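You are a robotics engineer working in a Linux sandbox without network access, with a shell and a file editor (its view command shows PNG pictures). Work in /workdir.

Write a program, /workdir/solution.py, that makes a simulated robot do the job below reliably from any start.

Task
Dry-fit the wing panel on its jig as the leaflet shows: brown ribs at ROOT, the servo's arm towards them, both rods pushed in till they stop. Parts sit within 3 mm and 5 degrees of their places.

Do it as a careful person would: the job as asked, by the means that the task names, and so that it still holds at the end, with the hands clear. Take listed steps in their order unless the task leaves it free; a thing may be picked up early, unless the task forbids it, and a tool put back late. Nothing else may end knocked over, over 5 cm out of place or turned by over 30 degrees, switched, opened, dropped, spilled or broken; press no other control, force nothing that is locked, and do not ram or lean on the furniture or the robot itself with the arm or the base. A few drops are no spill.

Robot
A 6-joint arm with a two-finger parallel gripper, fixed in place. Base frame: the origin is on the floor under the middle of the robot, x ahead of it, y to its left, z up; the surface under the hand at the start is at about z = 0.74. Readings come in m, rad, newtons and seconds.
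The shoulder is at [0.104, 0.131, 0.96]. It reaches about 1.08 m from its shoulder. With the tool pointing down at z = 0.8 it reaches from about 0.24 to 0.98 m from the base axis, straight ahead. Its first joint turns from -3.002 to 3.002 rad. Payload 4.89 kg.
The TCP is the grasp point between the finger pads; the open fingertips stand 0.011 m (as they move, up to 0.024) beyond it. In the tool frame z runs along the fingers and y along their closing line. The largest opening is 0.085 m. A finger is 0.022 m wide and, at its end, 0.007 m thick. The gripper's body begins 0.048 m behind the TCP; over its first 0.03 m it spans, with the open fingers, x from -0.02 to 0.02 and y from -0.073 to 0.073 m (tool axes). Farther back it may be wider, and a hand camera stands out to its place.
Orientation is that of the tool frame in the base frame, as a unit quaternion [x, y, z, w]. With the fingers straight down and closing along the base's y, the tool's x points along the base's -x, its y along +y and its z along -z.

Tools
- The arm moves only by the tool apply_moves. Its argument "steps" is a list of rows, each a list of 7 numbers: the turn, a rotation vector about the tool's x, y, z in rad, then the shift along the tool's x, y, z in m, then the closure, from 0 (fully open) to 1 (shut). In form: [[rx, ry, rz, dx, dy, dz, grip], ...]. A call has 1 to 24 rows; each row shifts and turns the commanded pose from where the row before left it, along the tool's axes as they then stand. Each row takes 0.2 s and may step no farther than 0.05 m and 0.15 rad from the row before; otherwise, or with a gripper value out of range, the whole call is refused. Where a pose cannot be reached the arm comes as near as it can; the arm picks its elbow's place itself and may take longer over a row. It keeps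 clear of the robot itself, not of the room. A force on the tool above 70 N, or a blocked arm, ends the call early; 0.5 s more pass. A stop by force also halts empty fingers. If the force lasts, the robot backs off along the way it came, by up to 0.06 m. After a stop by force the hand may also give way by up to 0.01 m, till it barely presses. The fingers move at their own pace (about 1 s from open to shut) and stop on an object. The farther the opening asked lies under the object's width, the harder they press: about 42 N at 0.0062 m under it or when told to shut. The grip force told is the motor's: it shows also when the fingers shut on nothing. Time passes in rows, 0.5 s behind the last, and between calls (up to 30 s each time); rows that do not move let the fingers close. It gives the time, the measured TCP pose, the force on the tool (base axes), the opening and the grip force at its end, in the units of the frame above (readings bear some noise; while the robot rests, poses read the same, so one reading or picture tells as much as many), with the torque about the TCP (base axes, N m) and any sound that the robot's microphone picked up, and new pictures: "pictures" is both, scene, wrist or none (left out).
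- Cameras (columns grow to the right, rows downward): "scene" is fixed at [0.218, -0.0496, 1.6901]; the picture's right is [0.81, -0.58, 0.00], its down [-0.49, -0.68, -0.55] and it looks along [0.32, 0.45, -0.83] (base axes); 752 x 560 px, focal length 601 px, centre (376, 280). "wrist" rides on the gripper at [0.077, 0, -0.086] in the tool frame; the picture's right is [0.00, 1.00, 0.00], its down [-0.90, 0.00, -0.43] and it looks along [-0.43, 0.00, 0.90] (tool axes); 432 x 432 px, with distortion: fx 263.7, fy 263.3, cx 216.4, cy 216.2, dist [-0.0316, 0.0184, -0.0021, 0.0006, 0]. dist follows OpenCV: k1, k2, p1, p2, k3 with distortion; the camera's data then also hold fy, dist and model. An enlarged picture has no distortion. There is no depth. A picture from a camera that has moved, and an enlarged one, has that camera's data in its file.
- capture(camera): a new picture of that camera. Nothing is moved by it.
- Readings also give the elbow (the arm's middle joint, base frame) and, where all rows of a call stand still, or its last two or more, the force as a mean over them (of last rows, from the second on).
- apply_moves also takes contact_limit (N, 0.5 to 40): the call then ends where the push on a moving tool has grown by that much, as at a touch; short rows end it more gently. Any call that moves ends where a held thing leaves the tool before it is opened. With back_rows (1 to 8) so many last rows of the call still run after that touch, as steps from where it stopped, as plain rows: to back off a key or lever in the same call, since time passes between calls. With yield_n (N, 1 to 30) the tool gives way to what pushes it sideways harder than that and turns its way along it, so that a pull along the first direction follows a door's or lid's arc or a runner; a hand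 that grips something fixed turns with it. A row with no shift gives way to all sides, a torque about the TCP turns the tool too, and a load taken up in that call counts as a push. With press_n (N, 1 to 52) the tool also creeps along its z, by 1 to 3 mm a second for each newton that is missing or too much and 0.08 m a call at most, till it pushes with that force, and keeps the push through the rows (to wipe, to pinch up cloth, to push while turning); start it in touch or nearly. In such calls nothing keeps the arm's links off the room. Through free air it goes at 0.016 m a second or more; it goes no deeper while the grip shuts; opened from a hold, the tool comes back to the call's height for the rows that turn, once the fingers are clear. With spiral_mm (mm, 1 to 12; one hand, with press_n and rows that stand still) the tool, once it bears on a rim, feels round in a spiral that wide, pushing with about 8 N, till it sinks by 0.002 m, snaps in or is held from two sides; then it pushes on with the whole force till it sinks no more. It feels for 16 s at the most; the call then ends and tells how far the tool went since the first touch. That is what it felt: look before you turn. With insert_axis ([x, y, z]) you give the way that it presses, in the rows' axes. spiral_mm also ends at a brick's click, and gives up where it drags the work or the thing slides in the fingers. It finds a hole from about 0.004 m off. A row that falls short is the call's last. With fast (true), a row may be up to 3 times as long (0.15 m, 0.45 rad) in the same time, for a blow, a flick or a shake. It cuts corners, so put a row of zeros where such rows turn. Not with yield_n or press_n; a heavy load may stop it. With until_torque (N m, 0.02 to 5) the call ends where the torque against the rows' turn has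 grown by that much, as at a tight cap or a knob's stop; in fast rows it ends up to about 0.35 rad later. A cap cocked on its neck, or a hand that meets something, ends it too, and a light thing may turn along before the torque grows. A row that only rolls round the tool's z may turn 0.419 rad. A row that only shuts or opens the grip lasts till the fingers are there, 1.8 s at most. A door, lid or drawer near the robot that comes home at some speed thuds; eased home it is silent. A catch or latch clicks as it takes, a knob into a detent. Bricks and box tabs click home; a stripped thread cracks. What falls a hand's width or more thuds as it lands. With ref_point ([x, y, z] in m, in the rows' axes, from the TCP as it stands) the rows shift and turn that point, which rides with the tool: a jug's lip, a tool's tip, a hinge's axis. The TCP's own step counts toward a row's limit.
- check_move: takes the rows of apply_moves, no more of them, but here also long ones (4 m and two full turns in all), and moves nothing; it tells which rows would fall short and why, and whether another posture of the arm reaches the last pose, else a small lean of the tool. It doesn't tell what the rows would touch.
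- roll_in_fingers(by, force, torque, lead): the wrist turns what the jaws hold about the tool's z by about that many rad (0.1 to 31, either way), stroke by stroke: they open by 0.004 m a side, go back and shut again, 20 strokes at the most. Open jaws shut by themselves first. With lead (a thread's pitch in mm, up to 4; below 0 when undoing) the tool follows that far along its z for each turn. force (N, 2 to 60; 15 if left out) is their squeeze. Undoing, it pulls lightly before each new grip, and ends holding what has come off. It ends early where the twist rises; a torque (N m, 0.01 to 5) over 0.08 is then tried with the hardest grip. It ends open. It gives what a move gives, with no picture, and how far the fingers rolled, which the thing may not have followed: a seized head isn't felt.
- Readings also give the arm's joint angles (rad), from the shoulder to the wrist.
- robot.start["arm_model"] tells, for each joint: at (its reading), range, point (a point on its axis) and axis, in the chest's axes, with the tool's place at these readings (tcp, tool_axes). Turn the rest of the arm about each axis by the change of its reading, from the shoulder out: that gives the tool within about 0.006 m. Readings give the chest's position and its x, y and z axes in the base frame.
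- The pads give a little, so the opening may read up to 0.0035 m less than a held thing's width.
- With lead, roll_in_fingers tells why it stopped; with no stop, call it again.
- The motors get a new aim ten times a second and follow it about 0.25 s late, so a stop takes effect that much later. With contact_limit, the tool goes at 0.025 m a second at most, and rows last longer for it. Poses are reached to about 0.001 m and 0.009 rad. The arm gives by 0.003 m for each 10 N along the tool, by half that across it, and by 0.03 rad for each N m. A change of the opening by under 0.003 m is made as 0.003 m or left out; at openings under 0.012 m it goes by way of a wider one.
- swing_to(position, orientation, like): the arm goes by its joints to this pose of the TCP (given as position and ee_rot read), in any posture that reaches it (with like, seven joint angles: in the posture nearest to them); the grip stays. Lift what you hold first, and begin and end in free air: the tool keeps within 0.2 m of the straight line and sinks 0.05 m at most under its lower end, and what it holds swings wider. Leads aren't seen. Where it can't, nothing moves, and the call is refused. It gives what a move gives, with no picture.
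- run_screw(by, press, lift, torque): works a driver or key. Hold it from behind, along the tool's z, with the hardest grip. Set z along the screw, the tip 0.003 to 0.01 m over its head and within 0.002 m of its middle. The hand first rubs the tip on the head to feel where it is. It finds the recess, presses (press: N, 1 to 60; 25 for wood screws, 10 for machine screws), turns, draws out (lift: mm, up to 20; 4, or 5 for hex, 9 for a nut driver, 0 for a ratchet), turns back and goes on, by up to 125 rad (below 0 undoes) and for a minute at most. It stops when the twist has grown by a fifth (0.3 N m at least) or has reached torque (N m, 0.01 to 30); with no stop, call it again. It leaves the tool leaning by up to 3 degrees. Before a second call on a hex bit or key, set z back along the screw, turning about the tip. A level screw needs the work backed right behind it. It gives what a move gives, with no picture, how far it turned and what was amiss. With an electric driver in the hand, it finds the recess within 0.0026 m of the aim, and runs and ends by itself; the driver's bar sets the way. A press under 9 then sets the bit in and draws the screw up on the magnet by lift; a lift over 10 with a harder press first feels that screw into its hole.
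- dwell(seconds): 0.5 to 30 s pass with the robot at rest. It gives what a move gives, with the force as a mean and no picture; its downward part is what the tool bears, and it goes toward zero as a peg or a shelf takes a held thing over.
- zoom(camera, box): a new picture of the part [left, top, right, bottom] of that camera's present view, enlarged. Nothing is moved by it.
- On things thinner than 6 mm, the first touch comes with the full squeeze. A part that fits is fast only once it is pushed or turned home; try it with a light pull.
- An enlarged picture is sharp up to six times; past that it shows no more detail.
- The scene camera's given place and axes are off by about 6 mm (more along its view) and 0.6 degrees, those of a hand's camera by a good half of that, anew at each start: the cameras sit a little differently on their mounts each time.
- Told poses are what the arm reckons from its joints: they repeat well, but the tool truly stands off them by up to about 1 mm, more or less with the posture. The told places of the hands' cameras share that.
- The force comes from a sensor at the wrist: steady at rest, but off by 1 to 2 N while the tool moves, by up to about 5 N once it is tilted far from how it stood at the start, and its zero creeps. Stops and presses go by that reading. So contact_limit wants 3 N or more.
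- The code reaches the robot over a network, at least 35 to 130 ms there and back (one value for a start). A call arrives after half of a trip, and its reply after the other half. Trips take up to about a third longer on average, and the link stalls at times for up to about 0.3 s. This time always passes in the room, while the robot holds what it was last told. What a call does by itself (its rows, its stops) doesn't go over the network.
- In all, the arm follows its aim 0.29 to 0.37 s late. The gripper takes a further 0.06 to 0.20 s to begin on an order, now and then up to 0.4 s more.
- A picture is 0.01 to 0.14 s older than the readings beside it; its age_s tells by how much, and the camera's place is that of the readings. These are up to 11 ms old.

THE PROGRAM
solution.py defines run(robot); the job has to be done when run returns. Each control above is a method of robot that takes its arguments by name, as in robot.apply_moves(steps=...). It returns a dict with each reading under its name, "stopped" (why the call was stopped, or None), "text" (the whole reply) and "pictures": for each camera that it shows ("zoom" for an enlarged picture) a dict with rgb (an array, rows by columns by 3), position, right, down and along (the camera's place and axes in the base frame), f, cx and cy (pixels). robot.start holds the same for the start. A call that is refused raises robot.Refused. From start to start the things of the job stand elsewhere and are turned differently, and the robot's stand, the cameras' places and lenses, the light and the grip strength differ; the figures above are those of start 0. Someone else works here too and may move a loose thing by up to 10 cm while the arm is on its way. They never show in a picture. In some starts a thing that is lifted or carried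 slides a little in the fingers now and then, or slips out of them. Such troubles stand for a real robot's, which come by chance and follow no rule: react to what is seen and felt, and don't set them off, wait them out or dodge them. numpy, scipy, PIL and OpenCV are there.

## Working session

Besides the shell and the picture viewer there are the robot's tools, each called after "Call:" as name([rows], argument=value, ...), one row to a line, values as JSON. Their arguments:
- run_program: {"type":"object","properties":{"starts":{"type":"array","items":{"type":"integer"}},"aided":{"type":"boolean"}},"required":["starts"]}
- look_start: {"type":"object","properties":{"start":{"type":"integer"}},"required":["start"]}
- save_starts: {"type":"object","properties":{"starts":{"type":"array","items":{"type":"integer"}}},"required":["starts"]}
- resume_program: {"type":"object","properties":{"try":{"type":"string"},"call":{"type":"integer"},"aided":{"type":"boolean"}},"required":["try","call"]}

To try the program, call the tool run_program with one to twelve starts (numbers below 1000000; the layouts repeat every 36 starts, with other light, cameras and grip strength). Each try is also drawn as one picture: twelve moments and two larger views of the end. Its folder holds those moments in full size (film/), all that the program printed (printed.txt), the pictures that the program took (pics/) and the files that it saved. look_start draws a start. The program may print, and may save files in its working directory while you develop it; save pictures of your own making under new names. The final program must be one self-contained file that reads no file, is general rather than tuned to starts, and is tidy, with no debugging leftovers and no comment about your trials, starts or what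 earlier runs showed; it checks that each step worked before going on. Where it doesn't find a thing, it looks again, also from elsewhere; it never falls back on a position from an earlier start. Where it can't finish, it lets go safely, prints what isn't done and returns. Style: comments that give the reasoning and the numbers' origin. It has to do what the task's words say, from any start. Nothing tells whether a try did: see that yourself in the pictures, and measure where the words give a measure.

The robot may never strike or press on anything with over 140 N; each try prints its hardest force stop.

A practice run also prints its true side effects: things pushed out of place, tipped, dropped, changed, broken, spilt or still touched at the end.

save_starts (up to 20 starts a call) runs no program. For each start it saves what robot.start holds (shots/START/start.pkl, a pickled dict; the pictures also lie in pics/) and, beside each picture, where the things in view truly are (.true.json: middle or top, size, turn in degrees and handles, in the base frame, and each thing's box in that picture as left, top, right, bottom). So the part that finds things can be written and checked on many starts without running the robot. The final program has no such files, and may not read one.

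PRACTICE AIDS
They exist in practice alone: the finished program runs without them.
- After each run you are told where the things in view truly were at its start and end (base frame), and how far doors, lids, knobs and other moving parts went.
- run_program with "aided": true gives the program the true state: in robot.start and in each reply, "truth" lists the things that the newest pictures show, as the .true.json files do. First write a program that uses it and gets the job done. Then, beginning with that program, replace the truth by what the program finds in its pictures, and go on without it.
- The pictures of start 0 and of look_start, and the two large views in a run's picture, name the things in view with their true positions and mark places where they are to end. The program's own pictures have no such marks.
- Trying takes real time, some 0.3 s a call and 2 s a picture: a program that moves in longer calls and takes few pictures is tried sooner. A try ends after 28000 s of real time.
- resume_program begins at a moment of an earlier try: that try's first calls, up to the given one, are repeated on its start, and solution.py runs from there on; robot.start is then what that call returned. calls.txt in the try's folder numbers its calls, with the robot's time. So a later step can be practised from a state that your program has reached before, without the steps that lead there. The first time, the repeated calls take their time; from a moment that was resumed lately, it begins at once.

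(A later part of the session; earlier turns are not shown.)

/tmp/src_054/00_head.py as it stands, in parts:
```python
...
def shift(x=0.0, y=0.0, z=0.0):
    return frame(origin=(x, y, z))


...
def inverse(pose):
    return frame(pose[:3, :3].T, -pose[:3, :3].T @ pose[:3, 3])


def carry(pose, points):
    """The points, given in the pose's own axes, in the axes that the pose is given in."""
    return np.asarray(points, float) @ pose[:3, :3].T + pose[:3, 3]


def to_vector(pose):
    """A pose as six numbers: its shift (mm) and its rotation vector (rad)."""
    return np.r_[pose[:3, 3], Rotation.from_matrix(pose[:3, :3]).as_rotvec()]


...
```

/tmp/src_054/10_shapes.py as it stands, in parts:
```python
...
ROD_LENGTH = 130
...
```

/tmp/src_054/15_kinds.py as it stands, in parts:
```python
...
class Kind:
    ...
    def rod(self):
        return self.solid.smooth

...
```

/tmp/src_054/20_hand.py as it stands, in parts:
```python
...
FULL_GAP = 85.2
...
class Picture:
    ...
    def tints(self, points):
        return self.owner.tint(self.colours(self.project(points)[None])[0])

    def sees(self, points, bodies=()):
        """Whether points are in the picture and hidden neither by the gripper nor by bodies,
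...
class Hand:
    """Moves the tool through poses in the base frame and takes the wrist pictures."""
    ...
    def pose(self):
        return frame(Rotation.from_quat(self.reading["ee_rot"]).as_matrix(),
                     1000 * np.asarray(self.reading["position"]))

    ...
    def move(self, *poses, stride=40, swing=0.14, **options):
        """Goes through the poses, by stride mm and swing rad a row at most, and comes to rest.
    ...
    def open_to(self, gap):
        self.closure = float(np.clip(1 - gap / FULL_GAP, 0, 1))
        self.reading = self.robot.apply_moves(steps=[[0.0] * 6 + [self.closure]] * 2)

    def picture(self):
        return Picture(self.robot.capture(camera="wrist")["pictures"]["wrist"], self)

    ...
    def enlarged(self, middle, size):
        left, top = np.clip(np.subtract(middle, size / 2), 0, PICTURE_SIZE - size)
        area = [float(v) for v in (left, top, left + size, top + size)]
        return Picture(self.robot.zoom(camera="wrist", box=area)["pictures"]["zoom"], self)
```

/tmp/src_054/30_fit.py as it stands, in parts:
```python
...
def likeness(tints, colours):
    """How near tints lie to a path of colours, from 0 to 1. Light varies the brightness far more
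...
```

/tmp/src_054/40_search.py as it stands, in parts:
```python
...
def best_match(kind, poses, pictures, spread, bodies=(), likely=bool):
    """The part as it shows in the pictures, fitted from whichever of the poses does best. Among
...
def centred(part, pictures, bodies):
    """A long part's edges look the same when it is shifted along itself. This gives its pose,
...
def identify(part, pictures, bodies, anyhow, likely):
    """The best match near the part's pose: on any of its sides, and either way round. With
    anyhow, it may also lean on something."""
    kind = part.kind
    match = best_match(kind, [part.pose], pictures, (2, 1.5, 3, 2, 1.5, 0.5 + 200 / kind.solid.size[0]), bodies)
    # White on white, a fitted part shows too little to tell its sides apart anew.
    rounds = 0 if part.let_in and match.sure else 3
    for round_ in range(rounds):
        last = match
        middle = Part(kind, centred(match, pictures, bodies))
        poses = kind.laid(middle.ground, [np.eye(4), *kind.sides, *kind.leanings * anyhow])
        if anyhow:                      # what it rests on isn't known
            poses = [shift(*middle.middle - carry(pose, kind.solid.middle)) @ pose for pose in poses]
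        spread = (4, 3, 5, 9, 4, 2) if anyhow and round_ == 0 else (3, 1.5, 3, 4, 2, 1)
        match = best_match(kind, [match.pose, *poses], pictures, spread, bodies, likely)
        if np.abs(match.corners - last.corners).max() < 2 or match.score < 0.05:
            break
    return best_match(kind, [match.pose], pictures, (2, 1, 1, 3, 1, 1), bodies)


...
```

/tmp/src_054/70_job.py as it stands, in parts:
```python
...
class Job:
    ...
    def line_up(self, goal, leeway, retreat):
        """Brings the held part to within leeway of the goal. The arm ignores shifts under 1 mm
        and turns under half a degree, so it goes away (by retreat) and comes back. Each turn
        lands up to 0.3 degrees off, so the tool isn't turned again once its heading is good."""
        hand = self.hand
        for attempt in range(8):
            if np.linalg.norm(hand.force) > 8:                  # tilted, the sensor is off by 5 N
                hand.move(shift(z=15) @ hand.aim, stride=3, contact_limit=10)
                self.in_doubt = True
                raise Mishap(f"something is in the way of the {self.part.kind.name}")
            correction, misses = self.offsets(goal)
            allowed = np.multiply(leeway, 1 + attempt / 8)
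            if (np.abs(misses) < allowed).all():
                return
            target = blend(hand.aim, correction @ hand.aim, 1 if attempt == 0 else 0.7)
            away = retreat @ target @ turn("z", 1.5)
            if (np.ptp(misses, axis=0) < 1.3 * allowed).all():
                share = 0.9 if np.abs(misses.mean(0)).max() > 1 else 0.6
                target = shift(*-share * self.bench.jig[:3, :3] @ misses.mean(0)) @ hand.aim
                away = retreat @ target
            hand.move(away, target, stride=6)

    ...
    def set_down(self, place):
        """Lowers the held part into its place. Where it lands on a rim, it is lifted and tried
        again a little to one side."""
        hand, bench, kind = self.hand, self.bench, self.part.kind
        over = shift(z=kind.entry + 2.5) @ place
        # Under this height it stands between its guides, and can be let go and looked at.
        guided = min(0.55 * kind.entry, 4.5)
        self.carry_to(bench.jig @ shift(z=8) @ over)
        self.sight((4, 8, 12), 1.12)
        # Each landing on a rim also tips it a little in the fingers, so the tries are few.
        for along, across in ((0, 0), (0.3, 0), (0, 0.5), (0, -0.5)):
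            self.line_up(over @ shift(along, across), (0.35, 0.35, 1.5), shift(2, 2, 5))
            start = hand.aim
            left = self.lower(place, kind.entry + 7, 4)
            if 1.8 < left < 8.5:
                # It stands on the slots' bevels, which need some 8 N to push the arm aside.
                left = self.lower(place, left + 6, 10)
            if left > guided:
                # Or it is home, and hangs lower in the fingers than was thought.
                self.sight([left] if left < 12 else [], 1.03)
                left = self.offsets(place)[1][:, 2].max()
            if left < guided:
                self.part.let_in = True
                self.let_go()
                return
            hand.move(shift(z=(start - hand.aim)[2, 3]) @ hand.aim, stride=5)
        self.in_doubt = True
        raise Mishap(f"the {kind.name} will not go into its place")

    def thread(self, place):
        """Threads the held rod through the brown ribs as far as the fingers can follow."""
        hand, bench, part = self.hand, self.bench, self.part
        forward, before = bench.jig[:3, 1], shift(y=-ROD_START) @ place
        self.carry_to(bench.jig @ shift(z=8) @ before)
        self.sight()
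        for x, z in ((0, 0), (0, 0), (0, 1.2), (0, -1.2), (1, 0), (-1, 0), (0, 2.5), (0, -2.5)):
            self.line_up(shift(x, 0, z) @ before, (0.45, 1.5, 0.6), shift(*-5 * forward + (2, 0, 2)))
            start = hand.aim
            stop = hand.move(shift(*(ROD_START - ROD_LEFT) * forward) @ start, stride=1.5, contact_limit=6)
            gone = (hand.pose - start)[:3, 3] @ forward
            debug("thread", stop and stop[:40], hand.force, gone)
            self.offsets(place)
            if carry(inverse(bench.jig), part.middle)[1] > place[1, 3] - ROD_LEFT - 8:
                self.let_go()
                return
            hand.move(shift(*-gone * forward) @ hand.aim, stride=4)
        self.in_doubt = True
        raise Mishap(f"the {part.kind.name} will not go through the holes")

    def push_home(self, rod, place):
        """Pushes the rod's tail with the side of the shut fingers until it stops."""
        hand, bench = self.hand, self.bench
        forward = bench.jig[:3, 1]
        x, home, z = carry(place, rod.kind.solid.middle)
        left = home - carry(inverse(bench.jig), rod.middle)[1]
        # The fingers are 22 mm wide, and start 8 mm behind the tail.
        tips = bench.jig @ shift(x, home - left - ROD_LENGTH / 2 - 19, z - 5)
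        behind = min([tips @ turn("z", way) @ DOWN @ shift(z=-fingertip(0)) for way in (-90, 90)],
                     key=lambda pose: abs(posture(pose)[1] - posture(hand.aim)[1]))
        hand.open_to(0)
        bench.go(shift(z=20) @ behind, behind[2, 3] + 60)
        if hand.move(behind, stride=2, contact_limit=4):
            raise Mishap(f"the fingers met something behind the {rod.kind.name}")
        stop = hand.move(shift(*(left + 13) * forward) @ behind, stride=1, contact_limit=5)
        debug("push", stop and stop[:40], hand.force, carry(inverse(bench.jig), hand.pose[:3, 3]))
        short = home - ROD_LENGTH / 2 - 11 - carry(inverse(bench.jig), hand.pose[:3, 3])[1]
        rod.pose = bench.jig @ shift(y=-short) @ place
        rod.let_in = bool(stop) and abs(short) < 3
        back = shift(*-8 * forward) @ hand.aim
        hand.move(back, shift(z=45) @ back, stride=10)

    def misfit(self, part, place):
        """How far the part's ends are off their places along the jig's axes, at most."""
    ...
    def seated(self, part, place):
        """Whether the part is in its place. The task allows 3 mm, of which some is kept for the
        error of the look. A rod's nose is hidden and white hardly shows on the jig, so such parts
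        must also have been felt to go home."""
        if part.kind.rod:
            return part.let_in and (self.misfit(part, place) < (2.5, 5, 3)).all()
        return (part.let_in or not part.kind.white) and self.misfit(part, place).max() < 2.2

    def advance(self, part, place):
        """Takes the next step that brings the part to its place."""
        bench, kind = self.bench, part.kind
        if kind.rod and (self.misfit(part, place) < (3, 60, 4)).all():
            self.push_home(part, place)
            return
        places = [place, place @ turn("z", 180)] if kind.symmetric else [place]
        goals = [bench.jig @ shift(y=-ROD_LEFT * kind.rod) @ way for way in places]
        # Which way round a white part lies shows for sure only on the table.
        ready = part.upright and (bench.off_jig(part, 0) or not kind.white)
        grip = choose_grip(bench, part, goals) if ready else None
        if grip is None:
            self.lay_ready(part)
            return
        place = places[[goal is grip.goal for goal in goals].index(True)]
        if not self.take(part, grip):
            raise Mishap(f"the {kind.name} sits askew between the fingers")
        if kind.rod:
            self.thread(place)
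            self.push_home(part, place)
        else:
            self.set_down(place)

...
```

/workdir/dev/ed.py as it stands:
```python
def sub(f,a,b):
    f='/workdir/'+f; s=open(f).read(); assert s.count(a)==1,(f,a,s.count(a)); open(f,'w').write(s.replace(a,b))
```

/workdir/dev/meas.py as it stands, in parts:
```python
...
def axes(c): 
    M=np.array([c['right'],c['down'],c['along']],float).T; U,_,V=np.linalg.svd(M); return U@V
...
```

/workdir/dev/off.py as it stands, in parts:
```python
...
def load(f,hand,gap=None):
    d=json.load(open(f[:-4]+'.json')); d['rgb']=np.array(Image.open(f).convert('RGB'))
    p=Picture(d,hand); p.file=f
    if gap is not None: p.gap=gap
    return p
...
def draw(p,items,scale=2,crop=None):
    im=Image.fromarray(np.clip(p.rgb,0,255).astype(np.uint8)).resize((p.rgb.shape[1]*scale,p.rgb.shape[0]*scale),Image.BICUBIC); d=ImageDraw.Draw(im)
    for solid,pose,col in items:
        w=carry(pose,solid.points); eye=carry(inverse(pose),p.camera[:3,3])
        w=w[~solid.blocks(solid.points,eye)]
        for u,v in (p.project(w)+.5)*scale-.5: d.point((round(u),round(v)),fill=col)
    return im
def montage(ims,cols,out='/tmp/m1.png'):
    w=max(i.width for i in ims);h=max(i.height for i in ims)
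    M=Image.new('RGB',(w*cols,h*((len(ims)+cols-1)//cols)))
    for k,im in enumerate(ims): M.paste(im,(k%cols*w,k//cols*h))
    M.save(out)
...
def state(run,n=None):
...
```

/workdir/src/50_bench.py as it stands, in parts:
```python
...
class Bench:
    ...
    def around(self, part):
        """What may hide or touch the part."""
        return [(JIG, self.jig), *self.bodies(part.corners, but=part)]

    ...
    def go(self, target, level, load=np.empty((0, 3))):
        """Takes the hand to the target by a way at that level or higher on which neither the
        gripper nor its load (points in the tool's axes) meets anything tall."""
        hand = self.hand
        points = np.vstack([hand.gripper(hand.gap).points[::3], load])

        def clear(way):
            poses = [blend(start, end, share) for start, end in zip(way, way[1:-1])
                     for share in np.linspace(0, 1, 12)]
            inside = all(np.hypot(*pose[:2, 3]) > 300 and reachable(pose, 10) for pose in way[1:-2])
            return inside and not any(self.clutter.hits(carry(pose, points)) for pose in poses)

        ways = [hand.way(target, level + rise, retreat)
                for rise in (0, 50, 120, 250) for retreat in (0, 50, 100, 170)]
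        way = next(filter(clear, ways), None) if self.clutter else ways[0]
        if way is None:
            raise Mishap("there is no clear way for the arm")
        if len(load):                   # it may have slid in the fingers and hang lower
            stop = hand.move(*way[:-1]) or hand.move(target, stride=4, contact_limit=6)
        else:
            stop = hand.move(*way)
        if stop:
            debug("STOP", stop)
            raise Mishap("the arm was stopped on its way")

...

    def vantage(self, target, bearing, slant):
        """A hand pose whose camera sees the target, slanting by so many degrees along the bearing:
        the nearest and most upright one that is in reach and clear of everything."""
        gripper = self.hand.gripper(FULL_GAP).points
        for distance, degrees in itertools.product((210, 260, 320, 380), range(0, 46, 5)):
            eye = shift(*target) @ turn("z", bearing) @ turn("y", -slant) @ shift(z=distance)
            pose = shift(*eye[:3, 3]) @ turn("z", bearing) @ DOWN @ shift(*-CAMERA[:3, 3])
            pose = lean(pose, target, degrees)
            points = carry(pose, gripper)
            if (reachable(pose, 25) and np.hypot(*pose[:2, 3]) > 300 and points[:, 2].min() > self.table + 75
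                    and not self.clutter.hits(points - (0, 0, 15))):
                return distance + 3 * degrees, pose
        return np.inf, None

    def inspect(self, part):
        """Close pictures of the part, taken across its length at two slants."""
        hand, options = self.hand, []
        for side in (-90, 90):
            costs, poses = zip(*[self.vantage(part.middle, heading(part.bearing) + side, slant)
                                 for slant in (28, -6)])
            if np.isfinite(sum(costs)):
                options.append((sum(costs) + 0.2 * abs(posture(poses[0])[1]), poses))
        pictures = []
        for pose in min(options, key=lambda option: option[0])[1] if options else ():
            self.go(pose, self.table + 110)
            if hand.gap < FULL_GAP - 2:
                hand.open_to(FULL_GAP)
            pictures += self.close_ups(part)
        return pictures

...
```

View /tmp/m1.png

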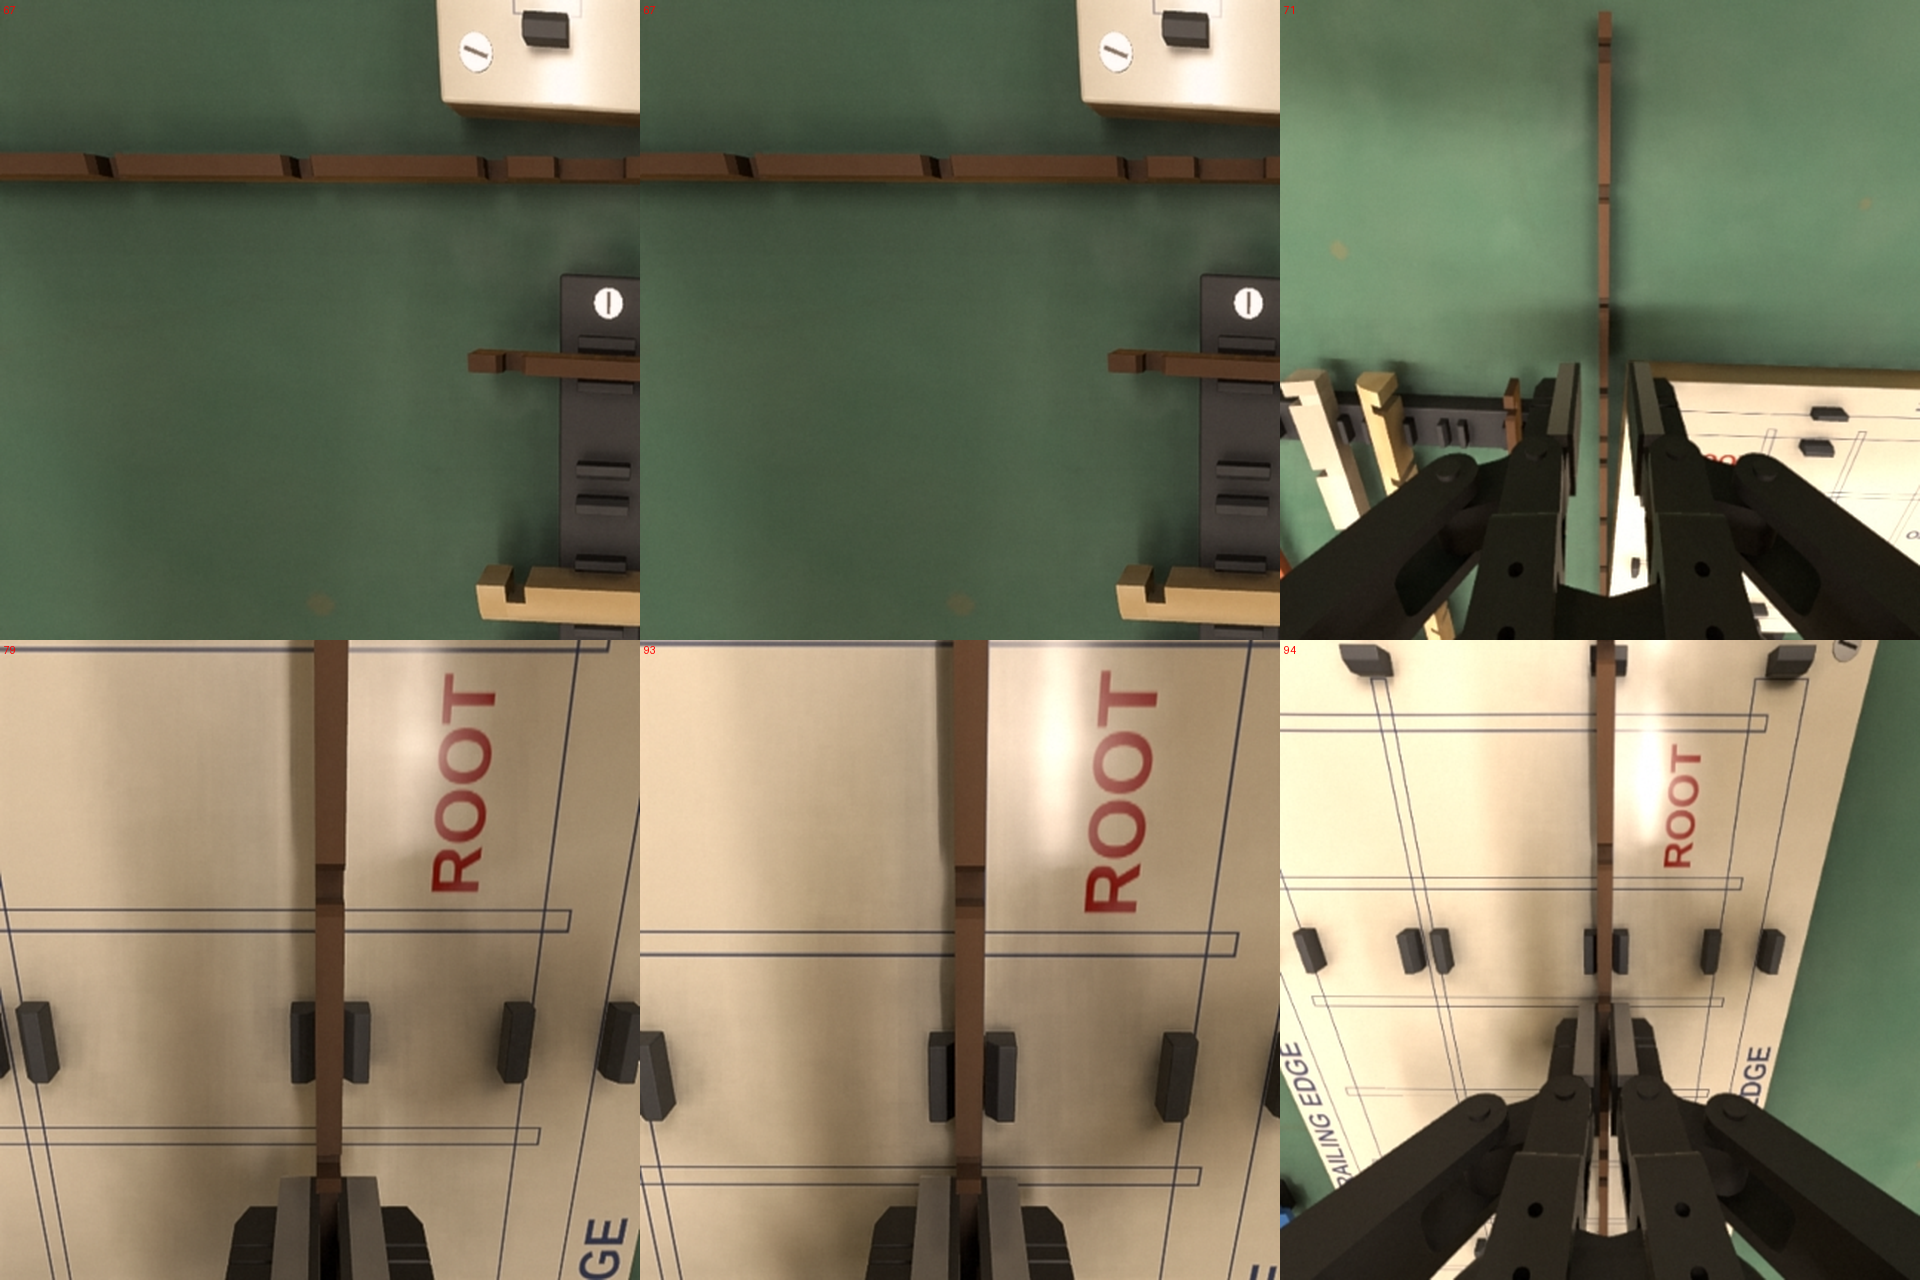

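```bash
cd /workdir; sed -n '/^===== slotted spar 62/,/^seen 68/p' runs/054_start76/log.txt | cut -c1-200; python3 - <<'EOF'
import sys; sys.path.insert(0,'/workdir/dev')
from off import *
j=state('054_start76',68); b=j.bench
part=min(b.parts,key=lambda p:np.linalg.norm(p.middle-(519,90,747)))
pics=j.pics(62,68); print([p.file[-12:] for p in pics])
bodies=b.around(part)
print(part.middle, carry(centred(part,pics,bodies),part.kind.solid.middle))
for dx in range(-20,21,4):
    m=best_match(part.kind,[shift(dx)@part.pose],pics,(2,1,1,3,1,1),bodies)
    print(dx,m.middle,'%.2f %.2f %.2f'%(m.edges,m.colour,m.ends))
axis=carry(part.pose, part.kind.solid.middle+np.outer(np.arange(-200,201,10),(1,0,0)))
for p in pics:
    print(np.round(np.where(p.sees(axis,bodies),likeness(p.tints(axis),part.kind.colours),np.nan),1))
    print(np.median(p.tints(axis)[p.sees(axis,bodies)],0))
montage([draw(p,[(part.kind.solid,part.pose,(255,0,0))]) for p in pics],2)
EOF
```

```text
===== slotted spar 62
match slotted spar 0.37/0.82/159
match slotted spar 0.37/0.82/158 0.39/0.68/141 0.26/0.38/22 0.26/0.44/26 0.44/0.83/148
match slotted spar 0.37/0.82/158
seen 68 [ -56.6 -189.4  -10.9] h2 tilt 0 0.37 0.8233342 mis 346.1 
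['072_zoom.png', '075_zoom.png', '076_zoom.png', '078_zoom.png', '079_zoom.png']
[519.52  90.48 746.94] [515.53  90.3  746.93]
-20 [501.13  89.66 746.93] 0.39 0.69 0.16
-16 [505.72  89.86 746.87] 0.41 0.86 0.11
-12 [507.98  89.96 746.88] 0.56 0.88 0.33
-8 [507.99  89.96 746.88] 0.56 0.88 0.34
-4 [514.83  90.28 746.95] 0.39 0.68 0.15
0 [519.51  90.48 746.94] 0.37 0.82 0.12
4 [525.09  90.75 746.94] 0.39 0.87 0.14
8 [526.47  90.81 746.97] 0.38 0.86 0.11
12 [531.39  91.02 747.  ] 0.38 0.86 0.11
16 [534.86  91.18 746.98] 0.39 0.83 0.15
20 [539.27  91.38 746.98] 0.37 0.78 0.14
[nan nan nan nan nan nan nan nan nan nan nan nan nan nan nan nan nan nan nan nan nan nan nan nan nan nan nan nan nan nan nan nan nan nan nan nan nan nan nan nan nan]
[nan nan nan]
[nan nan nan 0.  0.7 0.6 0.7 0.7 0.6 0.4 0.6 0.8 0.1 0.4 0.5 0.5 0.3 0.2 0.1 1.  nan nan nan nan nan nan nan nan nan nan nan nan nan nan nan nan nan nan nan nan nan]
[ 0.29 -0.66 -1.32]
[nan nan nan nan nan nan nan nan nan nan nan nan nan nan nan nan nan nan nan nan nan 0.7 0.1 0.  0.1 0.1 0.1 0.1 0.7 nan nan nan nan nan nan nan nan 0.  nan nan nan]
[ 0.4  -0.55 -1.93]
[nan nan nan nan nan nan 1.  1.  1.  1.  1.  1.  0.1 1.  1.  1.  1.  1.  0.4 1.  nan nan nan nan nan nan nan nan nan nan nan nan nan nan nan nan nan nan nan nan nan]
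[ 0.24 -0.19 -0.91]
[nan nan nan nan nan nan nan nan nan nan nan nan nan nan nan nan nan nan nan nan nan 0.8 1.  1.  1.  1.  1.  1.  1.  1.  0.5 1.  1.  1.  1.  nan nan nan nan nan nan]
[ 0.24 -0.18 -0.9 ]
numpy/_core/fromnumeric.py:3860: RuntimeWarning: Mean of empty slice.
  return _methods._mean(a, axis=axis, dtype=dtype,
numpy/_core/_methods.py:136: RuntimeWarning: invalid value encountered in divide
  ret = um.true_divide(
```

View /tmp/m1.png

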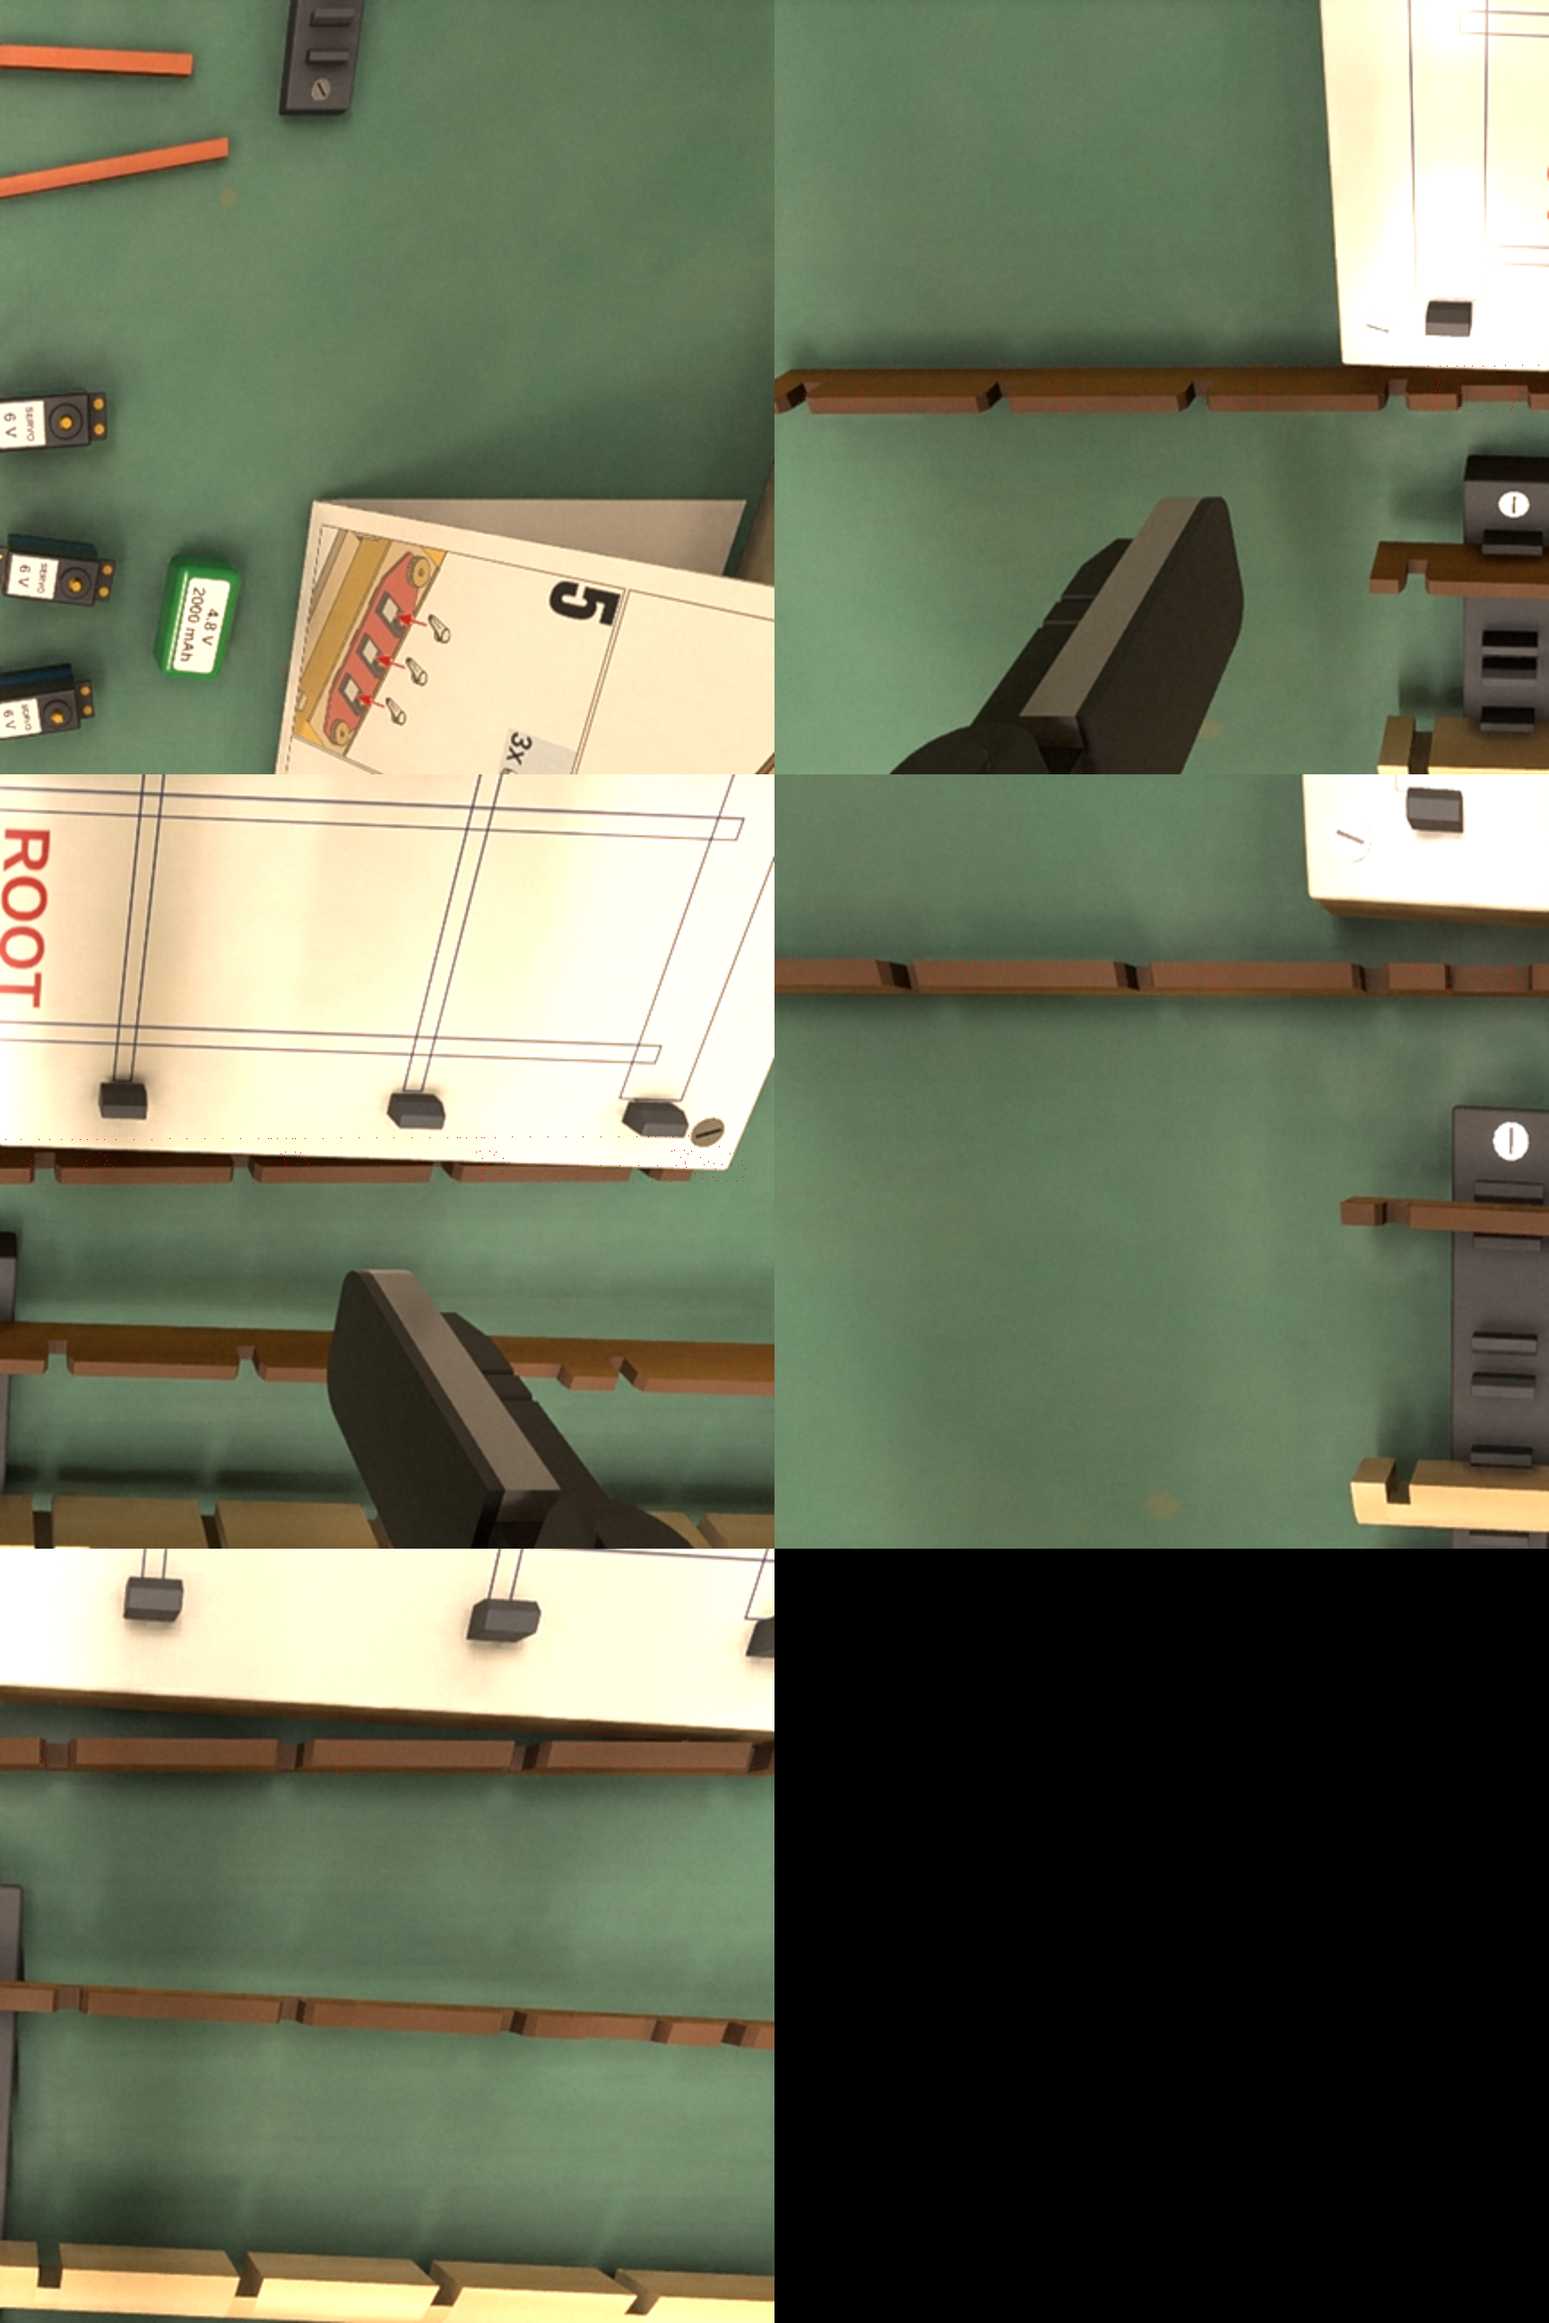

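```bash
cd /workdir; cat > /tmp/e1.py <<'EOF'
import sys; sys.path.insert(0,'dev')
from ed import sub
sub('src/50_bench.py','''    def vantage(self, target, bearing, slant):
        """A hand pose whose camera sees the target, slanting by so many degrees along the bearing:
        the nearest and most upright one that is in reach and clear of everything."""
        gripper = self.hand.gripper(FULL_GAP).points
        for distance, degrees in itertools.product((210, 260, 320, 380), range(0, 46, 5)):
''','''    def vantage(self, part, bearing, slant):
        """A hand pose whose camera sees the part, slanting by so many degrees along the bearing:
        the nearest and most upright one that is in reach and clear of everything."""
        gripper, target = self.hand.gripper(FULL_GAP).points, part.middle
        # From 250 mm, both ends of a strip are in the picture.
        nearest = 250 if part.kind.solid.size[0] > 300 else 210
        for distance, degrees in itertools.product((nearest, 270, 320, 380), range(0, 46, 5)):
''')
sub('src/50_bench.py','self.vantage(part.middle, heading','self.vantage(part, heading')
sub('src/40_search.py','''        spread = (4, 3, 5, 9, 4, 2) if''','''        if match.ends < 0.25 and kind.solid.size[0] > 300:      # its notches may be out of step
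            poses += [match.pose @ shift(x) for x in (-10, 10)]
        spread = (4, 3, 5, 9, 4, 2) if''')
sub('src/70_job.py','''    def push_home(self, rod, place):
        """Pushes the rod's tail with the side of the shut fingers until it stops."""
        hand, bench = self.hand, self.bench
        forward = bench.jig[:3, 1]
        x, home, z = carry(place, rod.kind.solid.middle)
        left = home - carry(inverse(bench.jig), rod.middle)[1]
        # The fingers are 22 mm wide, and start 8 mm behind the tail.
        tips = bench.jig @ shift(x, home - left - ROD_LENGTH / 2 - 19, z - 5)
''','''    def shortfall(self, part, place):
        """How far the part lies short of its place, on the way from ROOT to TIP."""
        return (carry(place, part.kind.solid.middle) - carry(inverse(self.bench.jig), part.middle))[1]

    def push_home(self, part, place):
        """Pushes the part's tail with the side of the shut fingers: a rod until it stops, and a
        top spar just to its place, since it would tilt the tip plate."""
        hand, bench, kind = self.hand, self.bench, part.kind
        forward, left = bench.jig[:3, 1], self.shortfall(part, place)
        x, y, z = carry(place, kind.solid.middle)
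        # The fingers are 22 mm wide, and start 8 mm behind the tail. Behind a top spar they
        # have to stay over the slotted spar.
        home = y - kind.solid.size[0] / 2 - 11
        tips = bench.jig @ shift(x, home - left - 8, z - (5 if kind.rod else 2))
''')
sub('src/70_job.py','''behind the {rod.kind.name}")
        stop = hand.move(shift(*(left + 13) * forward) @ behind, stride=1, contact_limit=5)
''','''behind the {kind.name}")
        stop = hand.move(shift(*(8 + left + 5 * kind.rod) * forward) @ behind, stride=1, contact_limit=5)
''')
sub('src/70_job.py','''        short = home - ROD_LENGTH / 2 - 11 - carry(inverse(bench.jig), hand.pose[:3, 3])[1]
        rod.pose = bench.jig @ shift(y=-short) @ place
        rod.let_in = bool(stop) and abs(short) < 3
''','''        short = home - carry(inverse(bench.jig), hand.pose[:3, 3])[1]
        part.pose = shift(*(left - short) * forward) @ part.pose if part.let_in else bench.jig @ shift(y=-short) @ place
        part.let_in = bool(stop) and abs(short) < 3
''')
sub('src/70_job.py','''        part.pose = shift(*(left - short) * forward) @ part.pose if part.let_in else bench.jig @ shift(y=-short) @ place
''','''        part.pose = bench.jig @ shift(y=-short) @ place
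''')
sub('src/70_job.py','''        return (part.let_in or not part.kind.white) and self.misfit(part, place).max() < 2.2
''','''        # Nothing but friction holds a top spar lengthwise.
        if part.kind.name == "top spar" and self.shortfall(part, place) > 1.3:
            return False
        return (part.let_in or not part.kind.white) and self.misfit(part, place).max() < 2.2
''')
sub('src/70_job.py','''        if kind.rod and (self.misfit(part, place) < (3, 60, 4)).all():
            self.push_home(part, place)
            return
''','''        misfit = self.misfit(part, place)
        if (kind.rod and (misfit < (3, 60, 4)).all() or kind.name == "top spar"
                and (misfit < (2.2, 20, 2.2)).all() and self.shortfall(part, place) > 0):
            self.push_home(part, place)
            return
''')
sub('src/70_job.py','''            self.line_up(over @ shift(along, across), (0.35, 0.35, 1.5), shift(2, 2, 5))
''','''            self.line_up(over @ shift(along, across), (0.35, 0.35, 1.5), (2, -2, 5))
''')
sub('src/70_job.py','''(0.45, 1.5, 0.6), shift(*-5 * forward + (2, 0, 2)))''','''(0.45, 1.5, 0.6), (2, -5, 2))''')
sub('src/70_job.py','''        hand = self.hand
        for attempt in range(8):
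''','''        hand, retreat = self.hand, shift(*self.bench.jig[:3, :3] @ retreat)
        for attempt in range(8):
''')
sub('src/70_job.py','''        """Brings the held part to within leeway of the goal. The arm ignores shifts under 1 mm
        and turns under half a degree, so it goes away (by retreat) and comes back. Each turn
        lands up to 0.3 degrees off, so the tool isn't turned again once its heading is good."""''','''        """Brings the held part to within leeway of the goal, all in the jig's axes. The arm ignores
        shifts under 1 mm and turns under half a degree, so it retreats and comes back. Each turn
        lands up to 0.3 degrees off, so the tool isn't turned again once its heading is good."""''')
EOF
python3 /tmp/e1.py; dev/build.sh dev/dbg.py; python3 -c "
import json,glob
print(json.load(open(glob.glob('shots/0/pics/*scene*.true.json')[0]))['things'][:2])"; sed -n '/^53[0-9] /,/^60[0-9] /p' runs/054_start74/moves.txt | cut -c1-190 | grep -B1 -A1 contact_limit
```

```text
[{'name': 'tip plate', 'centre': [0.569, 0.722, 0.766], 'size': [0.004, 0.151, 0.036], 'yaw': -90.0, 'tilt': 0, 'foot_top_z': [0.748, 0.784], 'box': [265, 176, 330, 217]}, {'name': 'pale rib', 'centre': [0.569, 0.867, 0.762], 'size': [0.004, 0.151, 0.028], 'yaw': -90.0, 'tilt': 0, 'foot_top_z': [0.748, 0.776], 'box': [231, 141, 294, 174]}]
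533 apply_moves 17 {} t=830.2 [554.7 788.8 829.9] gap 16.3 F [ 0.7 -0.7 -1.3] T [0.06 0.03 0.02] 
535 apply_moves 5 {'contact_limit': 5} t=832.2 [553.7 788.6 810.2] gap 16.3 F [ 0.8 -0.5 -1.4] T [ 0.06  0.05 -0.03] 
536 apply_moves 18 {'contact_limit': 4} t=836.6 [553.6 788.5 786. ] gap 16.3 F [ 0.8 -0.2 -0.9] T [ 0.01  0.06 -0.03] 
538 apply_moves 2 {} t=838.5 [553.6 788.5 786. ] gap 4.0 F [ 0.6 -0.3 -1. ] T [ 0.03  0.03 -0.02] 
539 apply_moves 8 {'contact_limit': 10} t=840.9 [553.5 788.3 806. ] gap 4.0 F [ 0.5 -0.1 -1.1] T [ 0.01  0.02 -0.04] 
540 apply_moves 14 {} t=844.4 [560.3 446.6 846.8] gap 4.0 F [ 0.6 -0.4 -0.9] T [ 0.03  0.03 -0.01] 
541 apply_moves 8 {'contact_limit': 6} t=846.8 [560.8 446.9 822.3] gap 4.0 F [ 0.8 -0.5 -1.1] T [ 0.06  0.06 -0.01] 
544 apply_moves 3 {} t=848.6 [560.6 446.6 815.6] gap 4.0 F [ 0.6 -0.7 -1.4] T [0.07 0.03 0.  ] 
--
554 apply_moves 3 {} t=856.3 [561.1 446.1 815. ] gap 4.0 F [ 1.  -0.3 -1.2] T [ 0.03  0.09 -0.01] 
556 apply_moves 24 {'contact_limit': 4} t=860.3 [560.7 446.4 803. ] gap 4.0 F [ 0.4 -0.4 -0.7] T [ 0.03  0.01 -0.02] stopped in row 16: the force on the tool changed by as much as was asked;
558 apply_moves 15 {'contact_limit': 10} t=862.6 [560.5 446.5 802.8] gap 4.0 F [-0.1 -0.4  0.3] T [ 0.04 -0.13 -0.03] stopped in row 7: the force on the tool changed by as much as was asked;
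562 apply_moves 4 {} t=864.7 [560.9 446.3 814.8] gap 4.0 F [ 0.9 -0.6 -2.2] T [0.06 0.   0.  ] 
--
568 apply_moves 3 {} t=869.6 [561.5 447.  815.2] gap 4.0 F [ 0.5 -0.6 -1.2] T [0.07 0.   0.01] 
570 apply_moves 24 {'contact_limit': 4} t=873.7 [561.  446.6 803.5] gap 4.0 F [ 0.5 -0.3 -0.7] T [ 0.02  0.   -0.02] stopped in row 16: the force on the tool changed by as much as was asked;
572 apply_moves 15 {'contact_limit': 10} t=875.9 [560.7 446.8 803.2] gap 4.0 F [ 0.3 -0.3  0.1] T [ 0.04 -0.09 -0.03] stopped in row 7: the force on the tool changed by as much as was asked;
576 apply_moves 4 {} t=878.0 [561.5 446.1 814.5] gap 4.0 F [ 0.7 -0.7 -1.6] T [0.07 0.01 0.  ] 
578 apply_moves 4 {} t=879.8 [560.8 447.2 815. ] gap 4.0 F [ 0.6 -0.3 -1.3] T [ 0.02  0.01 -0.02] 
580 apply_moves 24 {'contact_limit': 4} t=884.0 [560.5 447.1 803.3] gap 4.0 F [ 0.5 -0.5 -0.9] T [0.06 0.04 0.01] stopped in row 16: the force on the tool changed by as much as was asked; th
582 apply_moves 15 {'contact_limit': 10} t=886.3 [560.3 446.8 801.7] gap 4.0 F [-0.4 -0.6 -1.3] T [ 0.05 -0.01 -0.01] stopped in row 7: the force on the tool changed by as much as was asked;
586 apply_moves 4 {} t=888.4 [561.5 446.5 815.6] gap 4.0 F [ 0.3 -0.5 -1.9] T [ 0.04 -0.04 -0.01] 
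--
592 apply_moves 3 {} t=893.0 [560.8 446.  815. ] gap 4.0 F [ 0.8 -0.3 -1.6] T [ 0.03  0.02 -0.01] 
594 apply_moves 24 {'contact_limit': 4} t=897.1 [560.6 446.5 802.7] gap 4.0 F [ 0.5 -0.4 -0.5] T [0.05 0.01 0.02] stopped in row 16: the force on the tool changed by as much as was asked; th
596 apply_moves 14 {'contact_limit': 10} t=899.3 [560.2 446.5 801.8] gap 4.0 F [-0.4 -0.1 -0.5] T [ 0.    0.   -0.01] stopped in row 7: the force on the tool changed by as much as was asked;
600 apply_moves 4 {} t=901.4 [561.3 446.3 816. ] gap 4.0 F [ 0.4 -0.3 -1.1] T [ 0.02  0.01 -0.04] 
```

```bash
cd /workdir; cat > dev/t_ins.py <<'EOF'
def run(robot):
    hand = Hand(robot); hand.closure=1.0
    mode=open('/workdir/dev/mode.txt').read().split()
    p0=hand.pose
    def say(tag):
        r=hand.reading
        print(tag,'t %.1f'%r['time_s'],np.round(hand.pose[:3,3]-p0[:3,3],2),np.round(np.degrees(to_vector(inverse(p0)@hand.pose)[3:]),2),'F',r['force'],r['stopped'],'|',[l for l in r['text'].split('\n') if ':' not in l[:22]][:3])
    say('start')
    down=(p0[:3,:3].T@np.array([0,0,-1.])).tolist()
    if mode[0]=='S':
        hand.reading=robot.apply_moves(steps=[[0.]*6+[1.]]*2,press_n=float(mode[1]),spiral_mm=float(mode[2]),insert_axis=down); say('spiral')
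    if mode[0]=='Y':
        hand.move(shift(z=-12)@hand.aim,stride=.7,yield_n=float(mode[2]),contact_limit=float(mode[1])); say('yield')
    if mode[0]=='W':
        a=float(mode[2])
        hand.move(*[shift(a*np.cos(t),0.5*a*np.sin(t))@p0 for t in np.arange(0,4*np.pi,np.pi/4)],p0,press_n=float(mode[1]),insert_axis=down); say('wiggle')
    hand.enlarged((216,170),220)
    hand.open_to(13); hand.aim=hand.pose; hand.move(shift(z=60)@hand.aim); hand.open_to(85); hand.picture()
EOF
cat src/00_head.py src/10_shapes.py src/15_kinds.py src/20_hand.py dev/t_ins.py > solution.py; echo S 10 2 > dev/mode.txt
```

```text
(no output)
```

Call:
resume_program(try="054_start74", call=556)

```text
start 74: the program ran to its end; ended at 870 s after 6 calls; force stops 0; side effects: none; picture: runs/055_start74/film.png
truly, at the start (base frame, m): tip plate middle [0.569, 0.672, 0.766], turned -90.0 degrees; pale rib middle [0.569, 0.817, 0.762], turned -90.0 degrees; pale rib middle [0.569, 0.788, 0.762], turned -90.0 degrees; pale rib middle [0.569, 0.73, 0.762], turned -90.0 degrees; pale rib middle [0.569, 0.701, 0.762], turned -90.0 degrees; pale rib middle [0.569, 0.614, 0.762], turned -90.0 degrees; root rib middle [0.569, 0.759, 0.762], turned -90.0 degrees; root rib middle [0.569, 0.643, 0.762], turned -90.0 degrees; slotted spar middle [0.577, 0.151, 0.756], turned -5.0 degrees; slotted spar middle [0.555, 0.191, 0.747], turned -1.0 degrees; leading edge strip middle [0.644, 0.086, 0.76], turned 0.0 degrees; trailing edge strip middle [0.793, -0.053, 0.746], turned -174.0 degrees; top spar middle [0.644, 0.024, 0.755], turned 0.0 degrees; top spar middle [0.644, -0.007, 0.755], turned 0.0 degrees; wing joiner rod middle [0.717, 0.275, 0.764], turned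 -90.0 degrees; locating rod middle [0.751, 0.275, 0.763], turned -90.0 degrees
truly, at the end (base frame, m): tip plate middle [0.569, 0.672, 0.766], turned -90.0 degrees; pale rib middle [0.569, 0.817, 0.762], turned -90.0 degrees; pale rib middle [0.575, 0.446, 0.772], turned -90.0 degrees; pale rib middle [0.576, 0.402, 0.772], turned -90.0 degrees; pale rib middle [0.576, 0.358, 0.772], turned -90.0 degrees; pale rib middle [0.576, 0.314, 0.772], turned -90.0 degrees; root rib middle [0.576, 0.27, 0.772], turned -90.0 degrees; root rib middle [0.576, 0.226, 0.772], turned -90.0 degrees; slotted spar middle [0.603, 0.38, 0.765], turned 90.0 degrees; slotted spar middle [0.543, 0.38, 0.765], turned 90.0 degrees; leading edge strip middle [0.498, 0.38, 0.766], turned -90.0 degrees; trailing edge strip middle [0.653, 0.38, 0.764], turned -90.0 degrees; top spar middle [0.644, 0.024, 0.755], turned 0.0 degrees; top spar middle [0.644, -0.007, 0.755], turned 0.0 degrees; wing joiner rod middle [0.717, 0.275, 0.764], turned -90.0 degrees; locating rod middle [0.751, 0.275, 0.763], turned -90.0 degrees
start t 860.3 [0. 0. 0.] [0. 0. 0.] F [0.4, -0.4, -0.7] stopped in row 16: the force on the tool changed by as much as was asked; the commanded pose now lies on the row's line, as far along as the tool got | ["joints allow a turn about the tool's z of: [5.585, -0.349]"]
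spiral t 864.9 [-0.2 -0.9 -7.3] [ 0.3  -0.95 -0.28] F [1.0, -0.1, -0.9] stopped in row 2: it sank and bears again, or is held from two sides; the commanded pose is now the measured one | ["joints allow a turn about the tool's z of: [5.585, -0.349]", 'the tool went since the first touch: [-0.0001, -0.0007, -0.0068]']
```

```bash
cd /workdir; grep "contact_limit': [46]}.*stopped" runs/054_start74/moves.txt | cut -c1-120 | awk '$1>355 && $1<440 || $1>750'; echo;  grep "contact_limit': [46]}.*stopped" runs/054_start72/moves.txt | cut -c1-120 | awk '$1>240 && $1<290 || $1>360 && $1<400 || $1>680 && $1<740'
```

```text
372 apply_moves 24 {'contact_limit': 4} t=597.2 [541.9 358.5 813.4] gap 4.0 F [-0.2  0.3  0.5] T [-0.07  0.   -0.01] sto
388 apply_moves 24 {'contact_limit': 4} t=610.2 [541.9 358.6 812.8] gap 4.0 F [ 0.1  0.2 -0.2] T [-0.04  0.03 -0.01] sto
404 apply_moves 24 {'contact_limit': 4} t=623.9 [541.5 359.2 808.6] gap 4.0 F [-0.5  0.3  0.4] T [-0.06 -0.09 -0.02] sto
420 apply_moves 24 {'contact_limit': 4} t=638.0 [541.6 357.9 809.2] gap 4.0 F [0.1 0.2 0.4] T [-0.03  0.   -0.01] stoppe
429 apply_moves 24 {'contact_limit': 4} t=653.5 [410.7 346.6 786.6] gap 4.0 F [-0.6 -0.4  0.3] T [ 0.02 -0.07 -0.03] sto
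777 apply_moves 16 {'contact_limit': 4} t=1186.9 [543.5 335.3 801.9] gap 6.0 F [-0.4  0.7  0.3] T [-0.13 -0.09 -0.01] st
791 apply_moves 16 {'contact_limit': 4} t=1199.0 [543.4 334.1 797.7] gap 6.0 F [-0.3  0.5 -0.3] T [-0.09 -0.04 -0.01] st
826 apply_moves 16 {'contact_limit': 4} t=1252.2 [604.2 336.3 791.5] gap 6.0 F [-0.5  0.6 -0.5] T [-0.13 -0.08  0.01] st
858 apply_moves 23 {'contact_limit': 6} t=1306.8 [556.9 181.5 793.1] gap 7.9 F [-0.5 -1.7 -0.6] T [-0.16 -0.06  0.  ] st
865 apply_moves 23 {'contact_limit': 6} t=1321.7 [557.  182.2 792.5] gap 7.9 F [-0.4  0.7 -1. ] T [-0.1  -0.06 -0.01] st
873 apply_moves 24 {'contact_limit': 6} t=1331.7 [557.4 137.6 792.8] gap 7.9 F [-0.3 -2.  -1. ] T [-0.08 -0.05 -0.02] st

261 apply_moves 12 {'contact_limit': 4} t=372.0 [572.8 429.6 789.5] gap 30.8 F [ 0.1 -0.7  0.7] T [0.12 0.01 0.03] stopp
379 apply_moves 24 {'contact_limit': 4} t=574.7 [570.1 275.7 804.4] gap 3.9 F [0.4 0.  1.3] T [ 0.01 -0.04  0.03] stoppe
698 apply_moves 16 {'contact_limit': 4} t=1074.9 [542.8 385.1 802.7] gap 6.0 F [ 0.4 -0.1  1.2] T [ 0.26 -0.04 -0.03] st
714 apply_moves 16 {'contact_limit': 4} t=1086.3 [542.6 384.3 802.6] gap 6.0 F [ 0.6 -0.7  0.2] T [0.07 0.03 0.03] stopp
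726 apply_moves 16 {'contact_limit': 4} t=1095.9 [543.2 385.4 797.1] gap 6.0 F [0.3 0.1 0.4] T [ 0.01 -0.03  0.04] stopp
```

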